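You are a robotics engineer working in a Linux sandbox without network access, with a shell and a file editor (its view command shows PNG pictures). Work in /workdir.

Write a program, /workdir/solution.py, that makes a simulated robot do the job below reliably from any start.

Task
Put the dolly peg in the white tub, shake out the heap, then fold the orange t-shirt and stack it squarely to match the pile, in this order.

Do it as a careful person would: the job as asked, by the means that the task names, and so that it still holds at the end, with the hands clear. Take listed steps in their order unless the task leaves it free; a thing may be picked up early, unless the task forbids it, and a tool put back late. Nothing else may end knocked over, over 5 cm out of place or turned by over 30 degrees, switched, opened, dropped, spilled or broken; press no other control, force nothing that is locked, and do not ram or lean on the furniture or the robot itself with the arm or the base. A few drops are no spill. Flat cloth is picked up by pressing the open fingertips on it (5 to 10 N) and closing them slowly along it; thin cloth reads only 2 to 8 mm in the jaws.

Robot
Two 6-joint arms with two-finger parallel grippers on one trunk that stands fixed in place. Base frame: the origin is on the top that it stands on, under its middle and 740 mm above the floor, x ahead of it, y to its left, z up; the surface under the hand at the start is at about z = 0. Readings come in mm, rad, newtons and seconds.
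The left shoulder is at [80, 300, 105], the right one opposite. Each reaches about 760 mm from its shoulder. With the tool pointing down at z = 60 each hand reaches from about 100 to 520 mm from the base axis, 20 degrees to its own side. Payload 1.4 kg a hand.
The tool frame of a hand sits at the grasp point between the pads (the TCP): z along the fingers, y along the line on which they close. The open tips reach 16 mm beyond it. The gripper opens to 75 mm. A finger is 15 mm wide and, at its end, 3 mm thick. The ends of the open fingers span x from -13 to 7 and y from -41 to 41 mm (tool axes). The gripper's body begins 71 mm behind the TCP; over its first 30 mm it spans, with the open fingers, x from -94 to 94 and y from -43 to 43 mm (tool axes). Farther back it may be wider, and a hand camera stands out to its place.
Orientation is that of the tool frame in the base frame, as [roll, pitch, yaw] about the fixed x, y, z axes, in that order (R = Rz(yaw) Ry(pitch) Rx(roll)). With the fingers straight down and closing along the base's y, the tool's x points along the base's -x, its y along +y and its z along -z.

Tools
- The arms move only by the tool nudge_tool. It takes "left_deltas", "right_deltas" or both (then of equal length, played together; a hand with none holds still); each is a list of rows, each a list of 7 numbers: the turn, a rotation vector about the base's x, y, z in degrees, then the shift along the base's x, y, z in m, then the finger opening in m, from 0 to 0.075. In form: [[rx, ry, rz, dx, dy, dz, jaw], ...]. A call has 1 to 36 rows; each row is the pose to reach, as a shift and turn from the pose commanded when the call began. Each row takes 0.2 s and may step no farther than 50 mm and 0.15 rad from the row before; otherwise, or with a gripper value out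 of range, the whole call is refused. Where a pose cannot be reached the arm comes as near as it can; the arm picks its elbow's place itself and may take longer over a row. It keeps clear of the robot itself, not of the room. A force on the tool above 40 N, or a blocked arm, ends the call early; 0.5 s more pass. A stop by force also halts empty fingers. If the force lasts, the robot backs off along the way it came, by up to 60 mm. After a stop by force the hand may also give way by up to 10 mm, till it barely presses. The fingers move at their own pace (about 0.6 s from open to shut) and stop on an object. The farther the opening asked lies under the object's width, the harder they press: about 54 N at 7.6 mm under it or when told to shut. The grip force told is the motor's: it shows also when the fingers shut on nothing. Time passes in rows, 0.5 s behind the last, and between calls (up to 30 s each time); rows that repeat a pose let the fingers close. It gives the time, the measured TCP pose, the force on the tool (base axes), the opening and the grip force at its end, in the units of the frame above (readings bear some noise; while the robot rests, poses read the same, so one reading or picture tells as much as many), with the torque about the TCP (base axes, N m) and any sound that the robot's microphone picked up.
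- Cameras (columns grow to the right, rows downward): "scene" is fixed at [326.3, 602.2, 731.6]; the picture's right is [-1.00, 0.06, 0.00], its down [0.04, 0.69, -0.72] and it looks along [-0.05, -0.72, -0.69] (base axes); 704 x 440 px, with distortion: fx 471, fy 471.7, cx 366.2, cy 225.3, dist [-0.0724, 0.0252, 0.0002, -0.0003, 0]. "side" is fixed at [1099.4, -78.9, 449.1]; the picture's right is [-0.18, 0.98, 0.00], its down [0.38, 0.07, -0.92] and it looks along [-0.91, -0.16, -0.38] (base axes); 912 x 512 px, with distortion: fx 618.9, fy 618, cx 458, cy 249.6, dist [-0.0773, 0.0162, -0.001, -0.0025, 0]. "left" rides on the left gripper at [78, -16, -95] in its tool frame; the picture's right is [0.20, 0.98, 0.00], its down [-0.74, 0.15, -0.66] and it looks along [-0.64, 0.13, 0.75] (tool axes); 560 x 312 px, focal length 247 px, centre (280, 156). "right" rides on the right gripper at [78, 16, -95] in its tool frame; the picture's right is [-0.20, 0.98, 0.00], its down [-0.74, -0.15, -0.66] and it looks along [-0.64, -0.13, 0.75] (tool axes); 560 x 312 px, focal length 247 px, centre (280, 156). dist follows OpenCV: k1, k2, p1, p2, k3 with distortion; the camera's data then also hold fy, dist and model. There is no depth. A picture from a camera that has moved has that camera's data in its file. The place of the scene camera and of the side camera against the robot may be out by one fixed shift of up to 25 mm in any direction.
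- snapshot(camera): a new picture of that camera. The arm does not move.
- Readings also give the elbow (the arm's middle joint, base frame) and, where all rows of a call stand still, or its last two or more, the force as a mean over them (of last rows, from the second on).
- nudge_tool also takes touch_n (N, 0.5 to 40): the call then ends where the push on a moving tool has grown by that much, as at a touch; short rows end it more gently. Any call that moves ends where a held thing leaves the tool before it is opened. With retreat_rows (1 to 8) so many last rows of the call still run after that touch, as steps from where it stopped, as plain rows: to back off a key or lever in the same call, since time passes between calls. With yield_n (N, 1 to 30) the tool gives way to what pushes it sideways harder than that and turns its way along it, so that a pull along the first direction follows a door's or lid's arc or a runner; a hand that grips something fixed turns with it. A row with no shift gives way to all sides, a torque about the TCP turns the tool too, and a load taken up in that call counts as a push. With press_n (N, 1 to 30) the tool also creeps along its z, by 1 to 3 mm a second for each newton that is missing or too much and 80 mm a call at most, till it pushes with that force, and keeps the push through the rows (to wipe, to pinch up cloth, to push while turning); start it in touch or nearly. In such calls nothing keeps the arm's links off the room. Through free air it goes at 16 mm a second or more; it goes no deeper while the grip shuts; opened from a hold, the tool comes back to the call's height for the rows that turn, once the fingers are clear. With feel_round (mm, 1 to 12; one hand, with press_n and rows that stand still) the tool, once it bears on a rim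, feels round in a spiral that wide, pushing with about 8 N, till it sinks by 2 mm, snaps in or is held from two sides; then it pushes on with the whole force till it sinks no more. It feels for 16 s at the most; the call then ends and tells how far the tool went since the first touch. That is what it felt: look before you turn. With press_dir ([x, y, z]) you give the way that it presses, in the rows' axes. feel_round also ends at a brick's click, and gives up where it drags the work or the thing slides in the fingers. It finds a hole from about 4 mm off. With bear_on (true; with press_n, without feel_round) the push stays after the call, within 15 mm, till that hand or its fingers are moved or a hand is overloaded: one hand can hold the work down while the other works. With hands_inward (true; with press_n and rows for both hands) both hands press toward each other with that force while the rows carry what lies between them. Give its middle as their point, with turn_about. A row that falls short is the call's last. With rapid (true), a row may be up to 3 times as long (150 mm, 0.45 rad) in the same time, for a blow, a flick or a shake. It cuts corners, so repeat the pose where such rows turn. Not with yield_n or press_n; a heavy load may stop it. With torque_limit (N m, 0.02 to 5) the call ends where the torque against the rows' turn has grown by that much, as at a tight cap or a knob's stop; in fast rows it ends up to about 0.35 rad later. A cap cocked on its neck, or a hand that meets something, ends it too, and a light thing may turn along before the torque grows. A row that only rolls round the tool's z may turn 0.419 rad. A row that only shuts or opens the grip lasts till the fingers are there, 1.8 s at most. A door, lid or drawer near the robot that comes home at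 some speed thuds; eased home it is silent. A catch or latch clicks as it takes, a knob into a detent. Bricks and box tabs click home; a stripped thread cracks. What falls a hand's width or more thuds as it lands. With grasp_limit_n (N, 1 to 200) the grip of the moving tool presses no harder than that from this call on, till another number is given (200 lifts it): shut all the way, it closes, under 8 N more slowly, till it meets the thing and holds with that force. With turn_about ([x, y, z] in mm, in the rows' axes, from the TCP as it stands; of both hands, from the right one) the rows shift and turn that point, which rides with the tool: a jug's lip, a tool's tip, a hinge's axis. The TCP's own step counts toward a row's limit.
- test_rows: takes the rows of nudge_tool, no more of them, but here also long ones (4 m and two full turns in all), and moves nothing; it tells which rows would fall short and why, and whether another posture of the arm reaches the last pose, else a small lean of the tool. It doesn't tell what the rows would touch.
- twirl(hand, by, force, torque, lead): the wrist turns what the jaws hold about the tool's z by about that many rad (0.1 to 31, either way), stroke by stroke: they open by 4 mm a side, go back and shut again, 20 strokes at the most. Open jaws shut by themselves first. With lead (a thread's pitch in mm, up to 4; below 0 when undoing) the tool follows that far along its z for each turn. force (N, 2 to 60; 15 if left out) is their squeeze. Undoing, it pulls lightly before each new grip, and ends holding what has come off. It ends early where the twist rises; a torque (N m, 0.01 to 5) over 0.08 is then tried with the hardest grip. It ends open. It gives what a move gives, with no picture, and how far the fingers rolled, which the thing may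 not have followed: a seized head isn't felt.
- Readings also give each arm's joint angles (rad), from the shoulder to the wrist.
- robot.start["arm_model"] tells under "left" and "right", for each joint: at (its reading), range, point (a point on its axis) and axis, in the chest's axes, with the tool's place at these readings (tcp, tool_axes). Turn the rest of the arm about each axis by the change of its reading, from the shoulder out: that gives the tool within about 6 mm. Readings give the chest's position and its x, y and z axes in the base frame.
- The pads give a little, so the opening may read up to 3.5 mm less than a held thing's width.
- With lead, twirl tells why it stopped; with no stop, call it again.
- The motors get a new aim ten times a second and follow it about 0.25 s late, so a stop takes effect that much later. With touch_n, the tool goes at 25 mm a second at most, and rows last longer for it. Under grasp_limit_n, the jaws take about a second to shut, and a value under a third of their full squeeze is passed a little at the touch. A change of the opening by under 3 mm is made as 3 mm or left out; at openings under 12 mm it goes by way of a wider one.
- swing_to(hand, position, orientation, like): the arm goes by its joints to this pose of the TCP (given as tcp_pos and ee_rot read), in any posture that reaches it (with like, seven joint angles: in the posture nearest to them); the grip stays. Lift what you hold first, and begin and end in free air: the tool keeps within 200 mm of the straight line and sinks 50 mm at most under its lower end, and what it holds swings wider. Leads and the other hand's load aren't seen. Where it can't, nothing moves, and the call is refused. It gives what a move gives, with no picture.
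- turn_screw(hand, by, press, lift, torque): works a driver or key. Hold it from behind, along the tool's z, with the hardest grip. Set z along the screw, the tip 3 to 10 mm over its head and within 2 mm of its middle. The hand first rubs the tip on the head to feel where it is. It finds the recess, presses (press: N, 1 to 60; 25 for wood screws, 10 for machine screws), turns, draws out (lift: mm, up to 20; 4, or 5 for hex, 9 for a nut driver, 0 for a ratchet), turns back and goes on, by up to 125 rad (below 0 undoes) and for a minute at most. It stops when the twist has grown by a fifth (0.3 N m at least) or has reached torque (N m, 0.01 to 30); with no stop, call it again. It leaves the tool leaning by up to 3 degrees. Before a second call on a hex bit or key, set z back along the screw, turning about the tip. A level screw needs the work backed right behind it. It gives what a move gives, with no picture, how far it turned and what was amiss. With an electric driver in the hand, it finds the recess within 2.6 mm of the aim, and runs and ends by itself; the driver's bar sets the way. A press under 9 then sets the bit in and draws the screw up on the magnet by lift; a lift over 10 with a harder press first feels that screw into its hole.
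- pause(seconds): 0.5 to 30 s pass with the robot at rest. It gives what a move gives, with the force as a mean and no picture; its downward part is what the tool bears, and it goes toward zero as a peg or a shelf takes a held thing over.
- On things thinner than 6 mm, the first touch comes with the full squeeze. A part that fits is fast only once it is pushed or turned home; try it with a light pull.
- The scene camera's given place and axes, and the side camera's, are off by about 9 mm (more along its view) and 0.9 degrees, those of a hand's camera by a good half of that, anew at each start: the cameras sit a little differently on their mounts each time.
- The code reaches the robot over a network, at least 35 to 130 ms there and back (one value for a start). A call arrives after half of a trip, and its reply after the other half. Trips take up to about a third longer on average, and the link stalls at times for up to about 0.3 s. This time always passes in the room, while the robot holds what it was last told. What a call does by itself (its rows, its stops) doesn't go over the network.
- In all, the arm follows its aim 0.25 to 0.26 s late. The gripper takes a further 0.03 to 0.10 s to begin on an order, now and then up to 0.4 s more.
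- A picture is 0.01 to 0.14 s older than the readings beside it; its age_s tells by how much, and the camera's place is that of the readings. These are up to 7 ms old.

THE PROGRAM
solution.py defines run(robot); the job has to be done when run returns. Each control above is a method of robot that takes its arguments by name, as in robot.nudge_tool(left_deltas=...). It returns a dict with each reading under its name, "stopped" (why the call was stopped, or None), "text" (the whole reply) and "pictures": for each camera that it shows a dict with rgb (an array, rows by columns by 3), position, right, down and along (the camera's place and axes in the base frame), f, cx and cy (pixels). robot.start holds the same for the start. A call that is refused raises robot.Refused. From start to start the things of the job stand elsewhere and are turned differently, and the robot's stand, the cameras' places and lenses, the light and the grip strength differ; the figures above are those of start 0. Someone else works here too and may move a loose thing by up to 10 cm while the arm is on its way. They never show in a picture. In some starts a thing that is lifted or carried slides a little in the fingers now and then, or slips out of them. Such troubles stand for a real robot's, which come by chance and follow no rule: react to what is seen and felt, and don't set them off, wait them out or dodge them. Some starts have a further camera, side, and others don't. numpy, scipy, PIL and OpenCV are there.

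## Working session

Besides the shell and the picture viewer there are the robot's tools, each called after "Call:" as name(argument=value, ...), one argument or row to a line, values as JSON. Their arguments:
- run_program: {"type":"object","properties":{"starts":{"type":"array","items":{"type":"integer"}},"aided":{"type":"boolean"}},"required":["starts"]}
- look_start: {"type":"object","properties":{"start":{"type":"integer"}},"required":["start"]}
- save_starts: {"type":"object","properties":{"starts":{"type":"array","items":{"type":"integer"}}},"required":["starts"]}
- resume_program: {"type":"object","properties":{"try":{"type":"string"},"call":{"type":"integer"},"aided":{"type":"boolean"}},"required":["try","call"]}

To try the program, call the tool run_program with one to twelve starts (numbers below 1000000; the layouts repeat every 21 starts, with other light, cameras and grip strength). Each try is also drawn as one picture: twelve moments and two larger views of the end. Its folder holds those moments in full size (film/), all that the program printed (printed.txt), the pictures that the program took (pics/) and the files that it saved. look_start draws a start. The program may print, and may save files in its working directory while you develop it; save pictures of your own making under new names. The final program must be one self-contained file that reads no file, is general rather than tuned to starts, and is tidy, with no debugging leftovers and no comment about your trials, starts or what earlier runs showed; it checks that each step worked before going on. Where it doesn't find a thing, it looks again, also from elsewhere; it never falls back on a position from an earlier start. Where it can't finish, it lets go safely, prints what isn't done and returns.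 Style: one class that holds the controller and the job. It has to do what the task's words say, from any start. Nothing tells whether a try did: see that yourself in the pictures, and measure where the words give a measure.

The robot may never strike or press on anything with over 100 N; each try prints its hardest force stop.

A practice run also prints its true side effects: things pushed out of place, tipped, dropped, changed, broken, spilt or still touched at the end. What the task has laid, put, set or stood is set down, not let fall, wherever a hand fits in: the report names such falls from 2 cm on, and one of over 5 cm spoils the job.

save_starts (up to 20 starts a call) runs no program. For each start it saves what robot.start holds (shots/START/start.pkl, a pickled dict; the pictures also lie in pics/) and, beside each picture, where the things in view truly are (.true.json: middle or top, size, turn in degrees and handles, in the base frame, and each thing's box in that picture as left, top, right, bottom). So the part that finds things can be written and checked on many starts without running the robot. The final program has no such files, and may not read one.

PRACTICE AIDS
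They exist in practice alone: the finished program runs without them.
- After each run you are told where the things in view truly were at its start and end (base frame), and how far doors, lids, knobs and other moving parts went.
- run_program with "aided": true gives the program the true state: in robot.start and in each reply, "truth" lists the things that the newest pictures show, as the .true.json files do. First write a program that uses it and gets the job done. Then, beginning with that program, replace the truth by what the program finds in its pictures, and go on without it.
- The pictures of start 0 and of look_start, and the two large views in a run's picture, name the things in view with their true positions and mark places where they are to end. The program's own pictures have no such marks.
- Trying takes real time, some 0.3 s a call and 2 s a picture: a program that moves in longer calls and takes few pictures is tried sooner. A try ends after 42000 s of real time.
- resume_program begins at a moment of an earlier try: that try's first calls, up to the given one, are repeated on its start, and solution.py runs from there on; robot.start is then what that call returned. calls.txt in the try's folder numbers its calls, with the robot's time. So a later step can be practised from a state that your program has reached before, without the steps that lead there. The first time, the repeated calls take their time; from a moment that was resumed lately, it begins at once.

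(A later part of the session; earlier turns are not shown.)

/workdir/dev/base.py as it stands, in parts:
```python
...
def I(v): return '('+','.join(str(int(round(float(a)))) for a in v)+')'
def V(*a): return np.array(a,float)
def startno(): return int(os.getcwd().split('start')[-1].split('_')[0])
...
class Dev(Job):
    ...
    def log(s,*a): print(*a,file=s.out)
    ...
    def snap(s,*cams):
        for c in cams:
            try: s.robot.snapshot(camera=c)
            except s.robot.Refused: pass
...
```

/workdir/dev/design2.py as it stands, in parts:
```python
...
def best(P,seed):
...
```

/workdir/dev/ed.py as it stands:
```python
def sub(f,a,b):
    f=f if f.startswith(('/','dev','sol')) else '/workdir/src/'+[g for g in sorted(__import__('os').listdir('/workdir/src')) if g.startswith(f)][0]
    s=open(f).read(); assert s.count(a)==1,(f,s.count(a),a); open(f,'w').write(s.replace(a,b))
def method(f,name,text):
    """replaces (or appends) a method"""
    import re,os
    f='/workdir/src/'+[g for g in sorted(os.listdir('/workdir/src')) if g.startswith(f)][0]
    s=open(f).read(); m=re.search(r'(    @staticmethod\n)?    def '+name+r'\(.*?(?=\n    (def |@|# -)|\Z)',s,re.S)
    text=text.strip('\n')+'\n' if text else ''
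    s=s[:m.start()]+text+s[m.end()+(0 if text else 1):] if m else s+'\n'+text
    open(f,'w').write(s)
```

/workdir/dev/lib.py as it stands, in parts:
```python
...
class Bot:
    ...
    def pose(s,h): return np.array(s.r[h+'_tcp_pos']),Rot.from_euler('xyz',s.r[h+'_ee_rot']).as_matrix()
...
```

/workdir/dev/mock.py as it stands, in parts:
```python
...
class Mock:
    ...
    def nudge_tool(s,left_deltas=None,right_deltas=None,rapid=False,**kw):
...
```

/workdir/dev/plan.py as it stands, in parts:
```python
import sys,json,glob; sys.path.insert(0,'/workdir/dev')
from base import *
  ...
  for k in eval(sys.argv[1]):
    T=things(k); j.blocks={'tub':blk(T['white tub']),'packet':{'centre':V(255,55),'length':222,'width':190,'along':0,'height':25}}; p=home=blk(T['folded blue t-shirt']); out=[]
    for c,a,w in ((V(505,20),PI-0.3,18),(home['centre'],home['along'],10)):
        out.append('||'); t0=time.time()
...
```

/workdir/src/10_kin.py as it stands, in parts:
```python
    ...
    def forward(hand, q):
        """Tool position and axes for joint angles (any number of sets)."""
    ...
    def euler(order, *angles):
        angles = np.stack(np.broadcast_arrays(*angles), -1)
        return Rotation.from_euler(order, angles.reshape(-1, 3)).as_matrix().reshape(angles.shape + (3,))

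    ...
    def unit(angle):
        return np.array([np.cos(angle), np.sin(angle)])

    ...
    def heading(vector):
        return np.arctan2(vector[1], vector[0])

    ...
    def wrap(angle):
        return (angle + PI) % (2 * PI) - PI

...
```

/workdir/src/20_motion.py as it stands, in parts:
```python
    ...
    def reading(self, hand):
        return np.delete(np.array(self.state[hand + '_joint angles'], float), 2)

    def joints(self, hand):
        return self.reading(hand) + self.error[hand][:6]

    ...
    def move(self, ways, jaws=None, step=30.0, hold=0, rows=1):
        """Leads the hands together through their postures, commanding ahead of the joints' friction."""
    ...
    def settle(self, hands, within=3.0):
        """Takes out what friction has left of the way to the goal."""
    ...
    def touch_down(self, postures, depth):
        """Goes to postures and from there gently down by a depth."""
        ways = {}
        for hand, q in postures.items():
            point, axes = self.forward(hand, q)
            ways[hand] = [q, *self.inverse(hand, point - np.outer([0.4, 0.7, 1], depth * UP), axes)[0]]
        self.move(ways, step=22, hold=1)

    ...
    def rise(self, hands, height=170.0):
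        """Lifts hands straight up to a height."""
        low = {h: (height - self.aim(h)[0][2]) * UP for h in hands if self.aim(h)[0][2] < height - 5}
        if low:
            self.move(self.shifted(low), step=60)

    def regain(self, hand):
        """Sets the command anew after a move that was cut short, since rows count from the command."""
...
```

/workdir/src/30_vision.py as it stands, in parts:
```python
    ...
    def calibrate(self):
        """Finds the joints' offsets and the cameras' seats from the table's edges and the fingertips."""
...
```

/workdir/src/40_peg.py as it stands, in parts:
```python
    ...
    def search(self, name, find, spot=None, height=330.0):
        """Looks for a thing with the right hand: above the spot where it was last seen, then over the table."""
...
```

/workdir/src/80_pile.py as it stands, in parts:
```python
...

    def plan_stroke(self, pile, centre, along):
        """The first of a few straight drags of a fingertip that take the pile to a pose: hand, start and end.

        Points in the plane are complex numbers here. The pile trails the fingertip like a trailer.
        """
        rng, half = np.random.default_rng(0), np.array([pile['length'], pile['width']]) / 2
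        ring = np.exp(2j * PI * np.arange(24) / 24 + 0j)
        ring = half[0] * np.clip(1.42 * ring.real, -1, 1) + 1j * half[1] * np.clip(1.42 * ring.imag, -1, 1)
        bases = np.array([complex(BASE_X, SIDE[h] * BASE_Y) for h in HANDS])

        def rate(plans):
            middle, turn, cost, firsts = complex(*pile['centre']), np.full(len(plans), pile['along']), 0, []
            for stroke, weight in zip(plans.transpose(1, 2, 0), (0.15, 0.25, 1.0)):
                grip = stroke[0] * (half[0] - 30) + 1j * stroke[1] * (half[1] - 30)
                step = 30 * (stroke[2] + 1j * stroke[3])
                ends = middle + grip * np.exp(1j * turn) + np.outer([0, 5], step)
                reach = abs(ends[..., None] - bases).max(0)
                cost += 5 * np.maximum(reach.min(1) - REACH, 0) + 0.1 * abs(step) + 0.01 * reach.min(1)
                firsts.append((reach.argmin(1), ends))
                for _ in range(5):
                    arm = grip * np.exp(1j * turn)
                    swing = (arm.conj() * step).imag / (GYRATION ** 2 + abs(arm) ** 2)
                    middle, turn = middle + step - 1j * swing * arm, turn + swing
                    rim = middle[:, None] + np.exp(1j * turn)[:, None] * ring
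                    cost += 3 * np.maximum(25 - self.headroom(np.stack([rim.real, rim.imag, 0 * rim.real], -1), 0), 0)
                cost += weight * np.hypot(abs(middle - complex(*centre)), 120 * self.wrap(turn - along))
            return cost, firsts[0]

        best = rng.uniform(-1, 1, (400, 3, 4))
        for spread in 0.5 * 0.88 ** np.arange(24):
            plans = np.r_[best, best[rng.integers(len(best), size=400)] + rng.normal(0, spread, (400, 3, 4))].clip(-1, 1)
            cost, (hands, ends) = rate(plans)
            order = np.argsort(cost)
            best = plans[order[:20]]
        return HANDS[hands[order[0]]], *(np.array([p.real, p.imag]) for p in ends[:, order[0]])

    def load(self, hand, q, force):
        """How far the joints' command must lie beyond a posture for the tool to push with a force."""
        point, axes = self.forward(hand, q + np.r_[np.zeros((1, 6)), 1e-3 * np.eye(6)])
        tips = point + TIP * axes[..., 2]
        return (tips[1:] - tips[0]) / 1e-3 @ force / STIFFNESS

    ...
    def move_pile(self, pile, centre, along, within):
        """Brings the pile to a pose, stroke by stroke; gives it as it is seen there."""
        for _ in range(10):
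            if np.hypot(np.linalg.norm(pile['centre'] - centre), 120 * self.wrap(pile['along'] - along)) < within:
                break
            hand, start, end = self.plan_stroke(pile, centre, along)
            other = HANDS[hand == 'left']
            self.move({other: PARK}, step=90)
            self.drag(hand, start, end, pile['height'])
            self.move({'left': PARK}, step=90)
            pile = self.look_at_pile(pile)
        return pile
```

```bash
cd /workdir; python3 - <<'E'
import sys; sys.path.insert(0,'/workdir/dev')
from ed import *
sub('80',"(0.15, 0.25, 1.0)","weights")
sub('80',"step = 30 * (stroke[2] + 1j * stroke[3])","step = min(30, 5 + far / 4) * (stroke[2] + 1j * stroke[3])")
sub('80',"        bases = np","        far = self.astray(pile, centre, along)\n        weights = (0.15, 0.25, 1.0) if far > 150 else (0.6, 1.0)\n        bases = np")
sub('80',"(400, 3, 4))\n","(400, len(weights), 4))\n")
sub('80',"rng.normal(0, spread, (400, 3, 4))].clip","rng.normal(0, spread, (400, *best[0].shape))].clip")
sub('80',"np.hypot(np.linalg.norm(pile['centre'] - centre), 120 * self.wrap(pile['along'] - along))","self.astray(pile, centre, along)")
sub('80',"    def plan_stroke(","""    def astray(self, thing, centre, along):
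        \"\"\"Roughly how far the edges of a thing lie from those at a pose.\"\"\"
        return np.hypot(np.linalg.norm(thing['centre'] - centre), 120 * self.wrap(thing['along'] - along))

    def plan_stroke(""")
sub('dev/plan.py',"(V(505,20),PI-0.3,18)","(V(510,20),PI-0.3,25)")
sub('dev/plan.py',"V(255,55)","V(240,55)")
E
python3 dev/plan.py 'range(0,21)'
```

```text
0 (807,-180) -5 || r(71,63)(-131,150) l(86,40)(-150,-17) r(-80,-66)(-34,114) l(71,36)(-19,-35) err 6 0.6s || r(-11,-57)(150,-90) r(84,8)(150,-109) r(79,77)(69,-13) r(-61,51)(-20,7) err 8 0.5s
1 (761,-186) 28 || r(64,-13)(-148,138) l(42,-41)(-150,56) err 13 0.7s || r(40,-54)(150,-109) r(81,9)(150,-90) r(-81,38)(10,8) err 10 0.6s
2 (763,-242) 20 || r(74,-20)(-150,150) l(72,-58)(-147,103) r(20,44)(-23,-13) err 5 0.6s || r(-18,-44)(150,-119) r(76,-5)(143,-150) r(88,67)(-18,-23) err 7 0.6s
3 (812,-163) 30 || r(79,36)(-150,144) l(59,-65)(-150,91) l(61,61)(-48,-48) err 6 0.6s || l(83,-48)(150,-10) l(78,34)(150,-6) r(78,54)(62,-118) r(-13,65)(-15,-18) r(83,33)(20,12) err 10 0.5s
4 (777,-206) 20 || r(71,-2)(-148,112) r(-20,-56)(-145,123) r(87,63)(-27,39) err 3 0.6s || r(-36,-39)(147,-149) r(45,-10)(148,-115) r(-37,65)(32,-15) err 7 0.6s
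5 (797,-202) -3 || r(85,52)(-94,150) l(80,6)(-150,70) l(92,-63)(-150,-48) l(81,-38)(-19,23) err 4 0.5s || l(17,-57)(150,-49) r(83,-1)(150,-150) r(86,45)(62,-32) r(81,59)(17,5) err 4 0.5s
6 (763,-157) 5 || r(82,19)(-150,95) r(15,-61)(-150,90) l(45,-18)(-28,-1) err 8 0.6s || r(-46,-57)(150,-147) r(76,-12)(122,-98) r(-4,59)(37,-10) err 8 0.6s
7 (745,-189) 17 || r(64,-14)(-150,141) l(18,-57)(-150,63) err 20 0.5s || r(-42,-55)(150,-150) r(88,-15)(115,-104) r(-47,65)(40,0) err 8 0.6s
8 (770,-216) 27 || r(59,-8)(-150,150) r(19,-52)(-150,81) err 24 0.7s || r(-19,-49)(146,-139) r(86,11)(138,-111) err 7 0.7s
9 (774,-156) -19 || r(66,66)(-150,145) l(79,66)(-148,-131) r(-89,-58)(-33,123) err 22 0.6s || r(-39,-67)(150,-150) l(84,37)(150,52) r(67,50)(43,-101) r(63,65)(17,8) err 6 0.6s
10 (730,-194) 8 || r(81,-27)(-150,146) r(-14,-62)(-131,90) r(-60,58)(-35,-7) err 9 0.6s || l(64,-46)(148,-28) r(79,-3)(149,-141) r(-69,-16)(-4,-25) r(77,12)(-6,15) err 10 0.5s
11 (777,-220) 28 || r(67,-4)(-150,143) r(35,-56)(-150,90) r(-44,60)(-25,-4) err 8 0.6s || r(20,-50)(150,-129) r(88,36)(150,-103) r(16,48)(-6,-12) err 3 0.6s
12 (762,-174) 11 || r(64,1)(-148,134) l(49,-64)(-150,85) l(-15,-37)(-32,-35) err 5 0.6s || r(14,-55)(150,-101) r(82,40)(125,-4) r(76,27)(37,-88) err 7 0.6s
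13 (734,-267) 7 || r(-36,-25)(-11,150) r(57,-29)(-149,114) l(81,-41)(-103,12) err 15 0.6s || l(89,-61)(150,1) r(70,-26)(150,-112) r(86,4)(36,-129) r(76,-32)(-8,9) err 3 0.5s
14 (776,-214) 8 || r(80,10)(-141,150) l(54,-60)(-150,86) l(71,8)(-47,-15) err 13 0.6s || l(9,-68)(150,-76) r(89,28)(150,-17) r(62,27)(36,-118) err 5 0.6s
15 (770,-155) -17 || r(76,58)(-150,150) l(84,-42)(-150,-23) r(-87,-64)(-38,110) err 20 0.6s || r(-46,-63)(146,-150) r(85,-17)(107,-124) r(-3,70)(69,34) r(31,71)(-16,-3) err 10 0.5s
16 (765,-226) -3 || r(81,8)(-128,150) l(43,-52)(-150,60) l(52,-59)(-55,17) err 9 0.6s || r(-43,-63)(146,-150) r(82,-13)(131,-150) r(-47,63)(76,-19) r(-85,55)(-52,5) r(-66,62)(12,0) err 8 0.5s
17 (748,-221) 20 || r(83,-23)(-150,150) l(39,-51)(-148,75) err 22 0.7s || r(-46,-65)(149,-150) r(83,2)(103,-150) err 7 0.6s
18 (770,-180) 14 || r(76,3)(-150,139) l(24,-64)(-147,40) l(86,-34)(-27,24) err 5 0.6s || r(8,-61)(150,-102) r(53,16)(150,-113) err 6 0.6s
19 (756,-229) -7 || r(86,8)(-82,150) l(87,-21)(-150,72) l(65,-61)(-139,-1) err 22 0.6s || r(-46,-59)(150,-150) r(83,-14)(150,-150) r(76,9)(29,-9) err 8 0.6s
20 (800,-194) 35 || r(93,1)(-150,146) l(65,-38)(-150,69) l(27,-13)(-33,-13) err 10 0.6s || l(43,-41)(150,-22) r(43,-18)(150,-150) r(-18,60)(67,-37) r(75,2)(12,-3) r(70,24)(10,-9) err 5 0.5s
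```

```bash
cd /workdir; cat > solution.py <<'E'
import sys; sys.path.insert(0,'/workdir/dev')
from base import *
class D(Dev):
    def tell(j,p=None):
        T={t['name'][7:11]:t for t in j.truth if t['name'].startswith('folded')}
        txt=' '.join(f"{k}{I(t['centre'][:2])}{t['yaw']:.0f}" for k,t in sorted(T.items()))
        if p and 'blue' in T: txt+=f" seen {I(p['centre']-T['blue']['centre'][:2])} {np.degrees(j.wrap(p['along']-PI/2-np.radians(T['blue']['yaw']))):.0f} size {p['length']:.0f} {p['width']:.0f}"
        j.log('PILE',txt)
    def look_at_pile(j,p):
        p=Job.look_at_pile(j,p); j.tell(p); return p
    def drag(j,h,s,e,z):
        j.log('DRAG',h,I(s),I(e)); Job.drag(j,h,s,e,z)
def run(robot):
    j=D(robot); j.calibrate()
    try:
        j.move({'left':PARK},step=90); j.search('tub',j.find_tub)
        home=p=j.search('pile',j.find_pile,(760,-200)); j.tell(p)
        p=j.move_pile(p,V(510,20),PI-0.3,25); j.log('OUT')
        p=j.move_pile(p,home['centre'],home['along'],10)
    except RuntimeError as e: print(repr(e)); j.snap('scene')
E
```

```text
(no output)
```

Call:
run_program(
  starts=[0,2,3,5,9,13,16,20],
  aided=true,
)

```text
start 0: the program ran to its end; ended at 91 s after 80 calls; force stops 0; side effects: tee pile was pushed out of place; picture: runs/027_start0/film.png
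truly, at the start (base frame, mm): dolly peg middle [442.0, -236.0, 9.0], turned -20.0 degrees; dolly tub top [552.0, -265.0, 4.0], turned -1.0 degrees; orange t-shirt middle [254.0, -203.0, 32.0], its own corners (two of the hem, then the upper outer ends) [[250.0, -124.0, 1.0], [259.0, -196.0, 1.0], [156.0, -252.0, 1.0], [331.0, -148.0, 1.0]], the middle of its top edge [232.0, -287.0, 5.0], 21% lying open; white tub middle [552.0, -265.0, 23.0], turned -1.0 degrees; folded blue t-shirt middle [807.0, -180.0, 31.0], turned -5.0 degrees; folded white t-shirt middle [819.0, -182.0, 10.0], turned -7.0 degrees
truly, at the end (base frame, mm): dolly peg middle [442.0, -236.0, 9.0], turned -20.0 degrees; dolly tub top [552.0, -265.0, 4.0], turned -1.0 degrees; orange t-shirt middle [254.0, -203.0, 32.0], its own corners (two of the hem, then the upper outer ends) [[250.0, -124.0, 1.0], [259.0, -196.0, 1.0], [156.0, -252.0, 1.0], [331.0, -148.0, 1.0]], the middle of its top edge [232.0, -287.0, 5.0], 21% lying open; folded blue t-shirt middle [564.0, 30.0, 10.0], turned -4.0 degrees; white tub middle [552.0, -265.0, 23.0], turned -1.0 degrees; folded white t-shirt middle [820.0, -182.0, 10.0], turned -7.0 degrees
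Mishap('a move was cut short')

start 2: the program ran to its end; ended at 280 s after 212 calls; force stops 0; side effects: tee pile was pushed out of place; picture: runs/027_start2/film.png
truly, at the start (base frame, mm): dolly peg middle [447.0, -257.0, 9.0], turned -1.0 degrees; dolly tub top [536.0, -271.0, 4.0], turned 1.0 degrees; orange t-shirt middle [254.0, -203.0, 32.0], its own corners (two of the hem, then the upper outer ends) [[250.0, -124.0, 1.0], [259.0, -196.0, 1.0], [156.0, -252.0, 1.0], [331.0, -148.0, 1.0]], the middle of its top edge [232.0, -287.0, 5.0], 21% lying open; white tub middle [536.0, -271.0, 23.0], turned 1.0 degrees; folded blue t-shirt middle [763.0, -242.0, 31.0], turned 20.0 degrees; folded white t-shirt middle [769.0, -239.0, 10.0], turned 17.0 degrees
truly, at the end (base frame, mm): dolly peg middle [447.0, -257.0, 9.0], turned -1.0 degrees; dolly tub top [536.0, -271.0, 4.0], turned 1.0 degrees; orange t-shirt middle [254.0, -203.0, 32.0], its own corners (two of the hem, then the upper outer ends) [[250.0, -124.0, 1.0], [259.0, -196.0, 1.0], [156.0, -252.0, 1.0], [331.0, -148.0, 1.0]], the middle of its top edge [232.0, -287.0, 5.0], 21% lying open; white tub middle [536.0, -271.0, 23.0], turned 1.0 degrees; folded blue t-shirt middle [759.0, -240.0, 24.0], turned 21.0 degrees; folded white t-shirt middle [887.0, -175.0, 10.0], turned 31.0 degrees

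start 3: the program ran to its end; ended at 117 s after 97 calls; force stops 0; side effects: tee pile was pushed out of place; picture: runs/027_start3/film.png
truly, at the start (base frame, mm): dolly peg middle [444.0, -224.0, 9.0], turned 10.0 degrees; dolly tub top [545.0, -240.0, 4.0], turned -1.0 degrees; orange t-shirt middle [254.0, -203.0, 32.0], its own corners (two of the hem, then the upper outer ends) [[250.0, -124.0, 1.0], [259.0, -196.0, 1.0], [156.0, -252.0, 1.0], [331.0, -148.0, 1.0]], the middle of its top edge [232.0, -287.0, 5.0], 21% lying open; white tub middle [545.0, -240.0, 23.0], turned -1.0 degrees; folded blue t-shirt middle [812.0, -163.0, 31.0], turned 30.0 degrees
truly, at the end (base frame, mm): dolly peg middle [444.0, -224.0, 9.0], turned 10.0 degrees; dolly tub top [545.0, -240.0, 4.0], turned -1.0 degrees; orange t-shirt middle [254.0, -203.0, 32.0], its own corners (two of the hem, then the upper outer ends) [[250.0, -124.0, 1.0], [259.0, -196.0, 1.0], [156.0, -252.0, 1.0], [331.0, -148.0, 1.0]], the middle of its top edge [232.0, -287.0, 5.0], 21% lying open; folded blue t-shirt middle [482.0, 127.0, 10.0], turned 31.0 degrees; white tub middle [545.0, -240.0, 23.0], turned -1.0 degrees
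RuntimeError('the pile was not found')

start 5: the program ran to its end; ended at 494 s after 370 calls; force stops 0; side effects: tee pile was pushed out of place; tee pile was pushed out of place; picture: runs/027_start5/film.png
truly, at the start (base frame, mm): dolly peg middle [454.0, -317.0, 9.0], turned 17.0 degrees; dolly tub top [552.0, -258.0, 4.0], turned -1.0 degrees; orange t-shirt middle [254.0, -203.0, 32.0], its own corners (two of the hem, then the upper outer ends) [[250.0, -124.0, 1.0], [259.0, -196.0, 1.0], [156.0, -252.0, 1.0], [331.0, -148.0, 1.0]], the middle of its top edge [232.0, -287.0, 5.0], 21% lying open; white tub middle [552.0, -258.0, 23.0], turned -1.0 degrees; folded blue t-shirt middle [797.0, -202.0, 31.0], turned -3.0 degrees; folded white t-shirt middle [808.0, -204.0, 10.0], turned -6.0 degrees
truly, at the end (base frame, mm): dolly peg middle [454.0, -317.0, 9.0], turned 17.0 degrees; dolly tub top [552.0, -258.0, 4.0], turned -1.0 degrees; orange t-shirt middle [254.0, -203.0, 32.0], its own corners (two of the hem, then the upper outer ends) [[250.0, -124.0, 1.0], [259.0, -196.0, 1.0], [156.0, -252.0, 1.0], [331.0, -148.0, 2.0]], the middle of its top edge [232.0, -287.0, 5.0], 20% lying open; white tub middle [552.0, -258.0, 23.0], turned -1.0 degrees; folded blue t-shirt middle [732.0, -199.0, 10.0], turned 27.0 degrees; folded white t-shirt middle [915.0, -396.0, -21.0], turned -3.0 degrees

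start 9: the program ran to its end; ended at 587 s after 441 calls; force stops 0; side effects: tee pile was pushed out of place; tee pile was pushed out of place; picture: runs/027_start9/film.png
truly, at the start (base frame, mm): dolly peg middle [439.0, -282.0, 9.0], turned 26.0 degrees; dolly tub top [551.0, -314.0, 4.0], turned -8.0 degrees; orange t-shirt middle [236.0, -197.0, 32.0], its own corners (two of the hem, then the upper outer ends) [[240.0, -276.0, 1.0], [231.0, -204.0, 1.0], [334.0, -148.0, 1.0], [159.0, -252.0, 1.0]], the middle of its top edge [258.0, -113.0, 5.0], 21% lying open; white tub middle [551.0, -314.0, 23.0], turned -8.0 degrees; fretwork board middle [527.0, 228.0, -190.0], turned 180.0 degrees; folded blue t-shirt middle [774.0, -156.0, 31.0], turned -19.0 degrees; folded white t-shirt middle [779.0, -161.0, 10.0], turned -22.0 degrees
truly, at the end (base frame, mm): dolly peg middle [439.0, -282.0, 9.0], turned 26.0 degrees; dolly tub top [551.0, -314.0, 4.0], turned -8.0 degrees; orange t-shirt middle [236.0, -197.0, 32.0], its own corners (two of the hem, then the upper outer ends) [[240.0, -276.0, 1.0], [231.0, -204.0, 1.0], [334.0, -148.0, 1.0], [159.0, -252.0, 1.0]], the middle of its top edge [258.0, -113.0, 5.0], 21% lying open; white tub middle [551.0, -314.0, 23.0], turned -8.0 degrees

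start 13: the program ran to its end; ended at 410 s after 294 calls; force stops 0; side effects: tee pile tipped; tee pile on the floor; tee pile was pushed out of place; tee pile was pushed out of place; picture: runs/027_start13/film.png
truly, at the start (base frame, mm): dolly peg middle [452.0, -244.0, 9.0], turned 11.0 degrees; dolly tub top [550.0, -255.0, 4.0], turned 4.0 degrees; orange t-shirt middle [254.0, -203.0, 32.0], its own corners (two of the hem, then the upper outer ends) [[250.0, -124.0, 1.0], [259.0, -196.0, 1.0], [156.0, -252.0, 1.0], [331.0, -148.0, 1.0]], the middle of its top edge [232.0, -287.0, 5.0], 21% lying open; white tub middle [550.0, -255.0, 23.0], turned 4.0 degrees; folded blue t-shirt middle [734.0, -267.0, 31.0], turned 7.0 degrees; folded white t-shirt middle [738.0, -265.0, 10.0], turned 4.0 degrees
truly, at the end (base frame, mm): dolly peg middle [452.0, -244.0, 9.0], turned 11.0 degrees; dolly tub top [545.0, -254.0, 4.0], turned 6.0 degrees; orange t-shirt middle [254.0, -203.0, 32.0], its own corners (two of the hem, then the upper outer ends) [[250.0, -124.0, 1.0], [259.0, -196.0, 1.0], [156.0, -252.0, 1.0], [331.0, -148.0, 1.0]], the middle of its top edge [232.0, -287.0, 5.0], 21% lying open; white tub middle [545.0, -254.0, 23.0], turned 6.0 degrees; folded blue t-shirt middle [739.0, -219.0, 10.0], turned 22.0 degrees

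start 16: the program ran to its end; ended at 369 s after 264 calls; force stops 1, the hardest at 40 N; side effects: tee pile tipped; tee pile on the floor; tee pile was pushed out of place; tee pile was pushed out of place; picture: runs/027_start16/film.png
truly, at the start (base frame, mm): dolly peg middle [444.0, -259.0, 9.0], turned -5.0 degrees; dolly tub top [554.0, -298.0, 4.0], turned 15.0 degrees; orange t-shirt middle [236.0, -197.0, 32.0], its own corners (two of the hem, then the upper outer ends) [[240.0, -276.0, 1.0], [231.0, -204.0, 1.0], [334.0, -148.0, 1.0], [159.0, -252.0, 1.0]], the middle of its top edge [258.0, -113.0, 5.0], 21% lying open; white tub middle [554.0, -298.0, 23.0], turned 15.0 degrees; folded blue t-shirt middle [765.0, -226.0, 31.0], turned -3.0 degrees; folded white t-shirt middle [776.0, -228.0, 10.0], turned -5.0 degrees
truly, at the end (base frame, mm): dolly peg middle [444.0, -259.0, 9.0], turned -5.0 degrees; dolly tub top [551.0, -299.0, 4.0], turned 14.0 degrees; orange t-shirt middle [236.0, -197.0, 32.0], its own corners (two of the hem, then the upper outer ends) [[240.0, -276.0, 1.0], [231.0, -204.0, 1.0], [334.0, -148.0, 1.0], [159.0, -252.0, 1.0]], the middle of its top edge [258.0, -113.0, 5.0], 21% lying open; folded blue t-shirt middle [810.0, -195.0, 10.0], turned 22.0 degrees; white tub middle [551.0, -299.0, 23.0], turned 14.0 degrees
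Mishap('a move was cut short')

start 20: the program ran to its end; ended at 383 s after 306 calls; force stops 0; side effects: tee pile was pushed out of place; picture: runs/027_start20/film.png
truly, at the start (base frame, mm): dolly peg middle [435.0, -228.0, 9.0], turned -7.0 degrees; dolly tub top [549.0, -244.0, 4.0], turned 3.0 degrees; orange t-shirt middle [254.0, -203.0, 32.0], its own corners (two of the hem, then the upper outer ends) [[250.0, -124.0, 1.0], [259.0, -196.0, 1.0], [156.0, -252.0, 1.0], [331.0, -148.0, 1.0]], the middle of its top edge [232.0, -287.0, 5.0], 21% lying open; white tub middle [549.0, -244.0, 23.0], turned 3.0 degrees; folded blue t-shirt middle [800.0, -194.0, 31.0], turned 35.0 degrees; folded white t-shirt middle [811.0, -192.0, 10.0], turned 33.0 degrees
truly, at the end (base frame, mm): dolly peg middle [435.0, -228.0, 9.0], turned -7.0 degrees; dolly tub top [549.0, -244.0, 4.0], turned 3.0 degrees; orange t-shirt middle [254.0, -203.0, 32.0], its own corners (two of the hem, then the upper outer ends) [[250.0, -124.0, 1.0], [259.0, -196.0, 1.0], [156.0, -252.0, 1.0], [331.0, -148.0, 1.0]], the middle of its top edge [232.0, -287.0, 5.0], 21% lying open; white tub middle [549.0, -244.0, 23.0], turned 3.0 degrees; folded blue t-shirt middle [811.0, -183.0, 10.0], turned 35.0 degrees; folded white t-shirt middle [955.0, -376.0, -16.0], turned 27.0 degrees
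```

```bash
cd /workdir; for k in 0 2 13 20; do echo == $k; grep -E "PILE|DRAG|drag " runs/027_start$k/log.txt | cut -c1-130 | head -14; done; grep -h PILE runs/027_start*/log.txt | awk '{print}' | grep -c .; for k in 0 2 3 5 9 13 16 20; do grep -m2 PILE runs/027_start$k/log.txt; done
```

```text
== 0
PILE blue(807,-180)-5 whit(819,-182)-7 seen (6,10) 3 size 214 183
DRAG right (754,-105) (642,43)
[33] drag<drag t=30/30  |r (738,-102,89) e(-3,6,-2) F(-8,-2,-1) w=0.0
[34] settle<drag t=31/31  |r (743,-107,95) e(2,1,4) F(-7,-1,-1) w=0.0
[35] touch_down<drag t=33/32  |r (744,-108,62) e(2,0,16) F(-1,0,2) w=0.0
[36] drag<drag t=38/39  |r (623,31,33) e(39,-5,44) F(3,-2,5) w=0.0
[37] drag<drag t=40/41  |r (631,37,163) e(0,0,-9) F(2,0,-1) w=0.0
PILE blue(702,-82)-17 seen (0,6) 2 size 216 192
DRAG right (708,-5) (558,104)
[52] drag<drag t=55/55  |r (698,-6,101) e(2,3,9) F(0,0,2) w=0.0
[53] settle<drag t=56/56  |r (699,-11,91) e(2,-1,-1) F(4,2,1) w=0.0
[54] touch_down<drag t=58/57  |r (700,-10,64) e(4,-1,18) F(2,0,3) w=0.0
[55] drag<drag t=63/63  |r (537,93,35) e(30,5,33) F(6,2,5) w=0.0
[56] drag<drag t=65/65  |r (554,97,172) e(5,0,-3) F(2,1,0) w=0.0
== 2
PILE blue(763,-242)20 whit(769,-239)17 seen (6,0) 1 size 221 185
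DRAG right (759,-161) (630,-11)
[33] drag<drag t=31/30  |r (747,-161,94) e(1,2,2) F(-5,0,-2) w=0.0
[34] settle<drag t=32/31  |r (747,-162,91) e(1,1,-1) F(7,2,1) w=0.0
[35] touch_down<drag t=34/32  |r (747,-161,62) e(1,2,15) F(2,1,2) w=0.0
[36] drag<drag t=39/39  |r (606,-37,19) e(30,-21,19) F(8,-3,5) w=0.0
[37] drag<drag t=40/40  |r (627,-21,162) e(7,-5,-11) F(2,0,-2) w=0.0
PILE blue(763,-241)20 whit(769,-239)17 seen (7,-2) 0 size 219 190
DRAG right (754,-167) (641,-17)
[44] drag<drag t=48/47  |r (742,-165,98) e(0,4,6) F(-1,-1,1) w=0.0
[45] settle<drag t=49/47  |r (742,-167,97) e(0,1,4) F(-11,-2,0) w=0.0
[46] touch_down<drag t=51/49  |r (742,-166,58) e(0,3,12) F(3,1,2) w=0.0
[47] drag<drag t=56/56  |r (632,-23,51) e(45,-3,56) F(9,-1,7) w=0.0
[48] drag<drag t=58/58  |r (633,-23,164) e(2,-2,-4) F(-1,-1,-2) w=0.0
== 13
PILE blue(734,-267)7 whit(738,-265)4 seen (-3,-14) -0 size 222 187
DRAG right (748,-236) (740,-86)
[33] drag<drag t=32/31  |r (738,-235,98) e(1,2,5) F(0,1,2) w=0.0
[34] settle<drag t=33/32  |r (736,-238,79) e(0,-2,-14) F(3,0,0) w=0.0
[35] touch_down<drag t=35/33  |r (744,-239,57) e(7,-3,10) F(8,0,2) w=0.0
[36] drag<drag t=39/41  |r (726,-90,51) e(45,-13,81) F(-6,-5,7) w=0.0
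[37] drag<drag t=42/44  |r (728,-87,171) e(2,2,7) F(2,2,-1) w=0.0
PILE blue(730,-123)16 whit(733,-121)13 seen (1,-13) -0 size 223 187
DRAG right (728,-60) (579,83)
[53] drag<drag t=59/59  |r (715,-61,87) e(-2,2,-5) F(-6,-2,-1) w=0.0
[54] settle<drag t=60/60  |r (719,-63,108) e(3,0,16) F(-2,-1,0) w=0.0
[55] touch_down<drag t=61/62  |r (722,-61,57) e(5,2,11) F(4,1,3) w=0.0
[56] drag<drag t=66/68  |r (556,63,22) e(29,-7,27) F(9,1,5) w=0.0
[57] drag<drag t=68/70  |r (571,73,167) e(1,-4,-1) F(2,0,-1) w=0.0
== 20
PILE blue(800,-194)35 whit(811,-192)33 seen (-7,-7) 2 size 222 182
DRAG right (753,-141) (603,9)
[33] drag<drag t=31/29  |r (742,-139,84) e(0,4,-8) F(-6,0,-2) w=0.0
[34] settle<drag t=32/30  |r (741,-142,86) e(0,1,-6) F(2,2,-1) w=0.0
[35] touch_down<drag t=34/32  |r (747,-140,50) e(6,3,4) F(6,2,2) w=0.0
[36] drag<drag t=38/39  |r (578,-8,14) e(30,-8,24) F(8,0,6) w=0.0
[37] drag<drag t=40/40  |r (601,-2,148) e(6,-6,-13) F(2,0,-1) w=0.0
PILE blue(763,-136)49 whit(794,-163)42 seen (-7,-10) 4 size 226 173
DRAG right (699,-86) (551,64)
[45] drag<drag t=49/48  |r (684,-82,96) e(-4,7,2) F(-6,-1,0) w=0.0
[46] settle<drag t=50/49  |r (688,-87,96) e(-1,2,2) F(-9,-1,-1) w=0.0
[47] touch_down<drag t=51/50  |r (693,-88,52) e(4,0,4) F(7,2,3) w=0.0
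[48] drag<drag t=56/57  |r (531,58,28) e(33,9,35) F(6,1,6) w=0.0
[49] drag<drag t=58/59  |r (543,56,174) e(0,-2,12) F(-6,-4,-2) w=0.0
117
PILE blue(807,-180)-5 whit(819,-182)-7 seen (6,10) 3 size 214 183
PILE blue(702,-82)-17 seen (0,6) 2 size 216 192
PILE blue(763,-242)20 whit(769,-239)17 seen (6,0) 1 size 221 185
PILE blue(763,-241)20 whit(769,-239)17 seen (7,-2) 0 size 219 190
PILE blue(812,-163)30 whit(823,-161)28 seen (13,11) 4 size 222 183
PILE blue(785,-139)34 whit(824,-161)27 seen (13,11) 2 size 220 187
PILE blue(797,-202)-3 whit(808,-204)-6 seen (11,5) 1 size 221 184
PILE blue(724,-74)-10 whit(808,-203)-6 seen (7,0) 3 size 218 198
PILE blue(774,-156)-19 whit(779,-161)-22 seen (5,-11) 1 size 214 182
PILE blue(619,-22)-19 whit(777,-155)-21 seen (-1,-13) 1 size 205 171
PILE blue(734,-267)7 whit(738,-265)4 seen (-3,-14) -0 size 222 187
PILE blue(730,-123)16 whit(733,-121)13 seen (1,-13) -0 size 223 187
PILE blue(765,-226)-3 whit(776,-228)-5 seen (17,8) 3 size 222 186
PILE blue(765,-226)-3 whit(776,-227)-5 seen (15,9) 1 size 220 188
PILE blue(800,-194)35 whit(811,-192)33 seen (-7,-7) 2 size 222 182
PILE blue(763,-136)49 whit(794,-163)42 seen (-7,-10) 4 size 226 173
```

```bash
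cd /workdir; cat > solution.py <<'E'
import sys; sys.path.insert(0,'/workdir/dev')
from base import *
def run(robot):
    j=Dev(robot); j.calibrate(); h='right'; k=startno()//21; N=(8,12,16,10)[k]
    def state():
        j.snap('scene'); T={t['name'][7:11]:t for t in j.truth if t['name'].startswith('folded')}
        return {k:V(*t['centre'][:2],t['yaw'],t['centre'][2]) for k,t in T.items()}
    def posture(point,z):
        outward=j.heading(point-[BASE_X,-BASE_Y]); return j.posture(h,np.append(point,z),j.euler('ZYZ',outward,PI/2+1.0,PI/2),ahead=TIP)
    def tip():
        p,a=j.forward(h,j.joints(h)); return p+TIP*a[:,2]
    j.move({'left':PARK},step=90)
    for d in (V(0,45),V(-45,0),V(-32,32),V(-45,0),V(32,-32)):
      try:
        a=state(); y=np.radians(a['blue'][2]); start=a['blue'][:2]-48*j.unit(y)+55*j.unit(y+PI/2); end=start+d
        j.move({h:[posture(start,42+z) for z in (110,40)]},{h:0.0},step=90,hold=1); j.settle([h])
        j.touch_down({h:posture(start,58)},22.0); p=tip(); z=p[2]-2; start=p[:2]; end=start+d
        way=[posture(p,z) for p in (start,end)]
        if k<3:
            pull=np.append(0.5*N*d/np.linalg.norm(d),-N)
            j.move({h:way[0]+j.load(h,way[0],-N*UP)},step=20,hold=1); p=tip(); b=state()
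            j.move({h:[q+j.load(h,q,pull) for q in way]},step=12,hold=1); p2=tip(); F=j.state['right_contact_force']; c=state()
            j.move({h:[way[-1],posture(end,z+40),posture(end,z+110)]},step=45)
        else:
            def go(rows,**o):
                j.state=j.robot.nudge_tool(right_deltas=rows,**o); j.log('  ',j.state['text'].split('\n')[0][:300],I(tip()),j.state['right_contact_force'])
            go([[0,0,0,0,0,0,0]]*15,press_n=N,press_dir=[0,0,-1]); p=tip(); b=state()
            go([[0,0,0,*(d*i/5000),0,0] for i in range(1,9)],press_n=N,press_dir=[0,0,-1]); p2=tip(); F=j.state['right_contact_force']; c=state()
            go([[0,0,0,0,0,0.04*i,0] for i in range(1,6)]); j.command[h]=j.reading(h); j.goal[h]=j.joints(h); j.regain(h)
        j.log('RES N',N,I(d),'reach',round(np.hypot(start[0]-60,start[1]+300)),'pitch',round(np.degrees(np.arcsin(-j.forward(h,way[0])[1][2,2]))),'tip',I(p2-p),'F',I(F),*[n+I(c[n]-b[n])+I(b[n]-a[n]) for n in ('blue','whit') if n in c and n in b and n in a])
      except RuntimeError as e: j.log('RES',repr(e)); j.rise([h]); j.regain(h)
E
```

```text
(no output)
```

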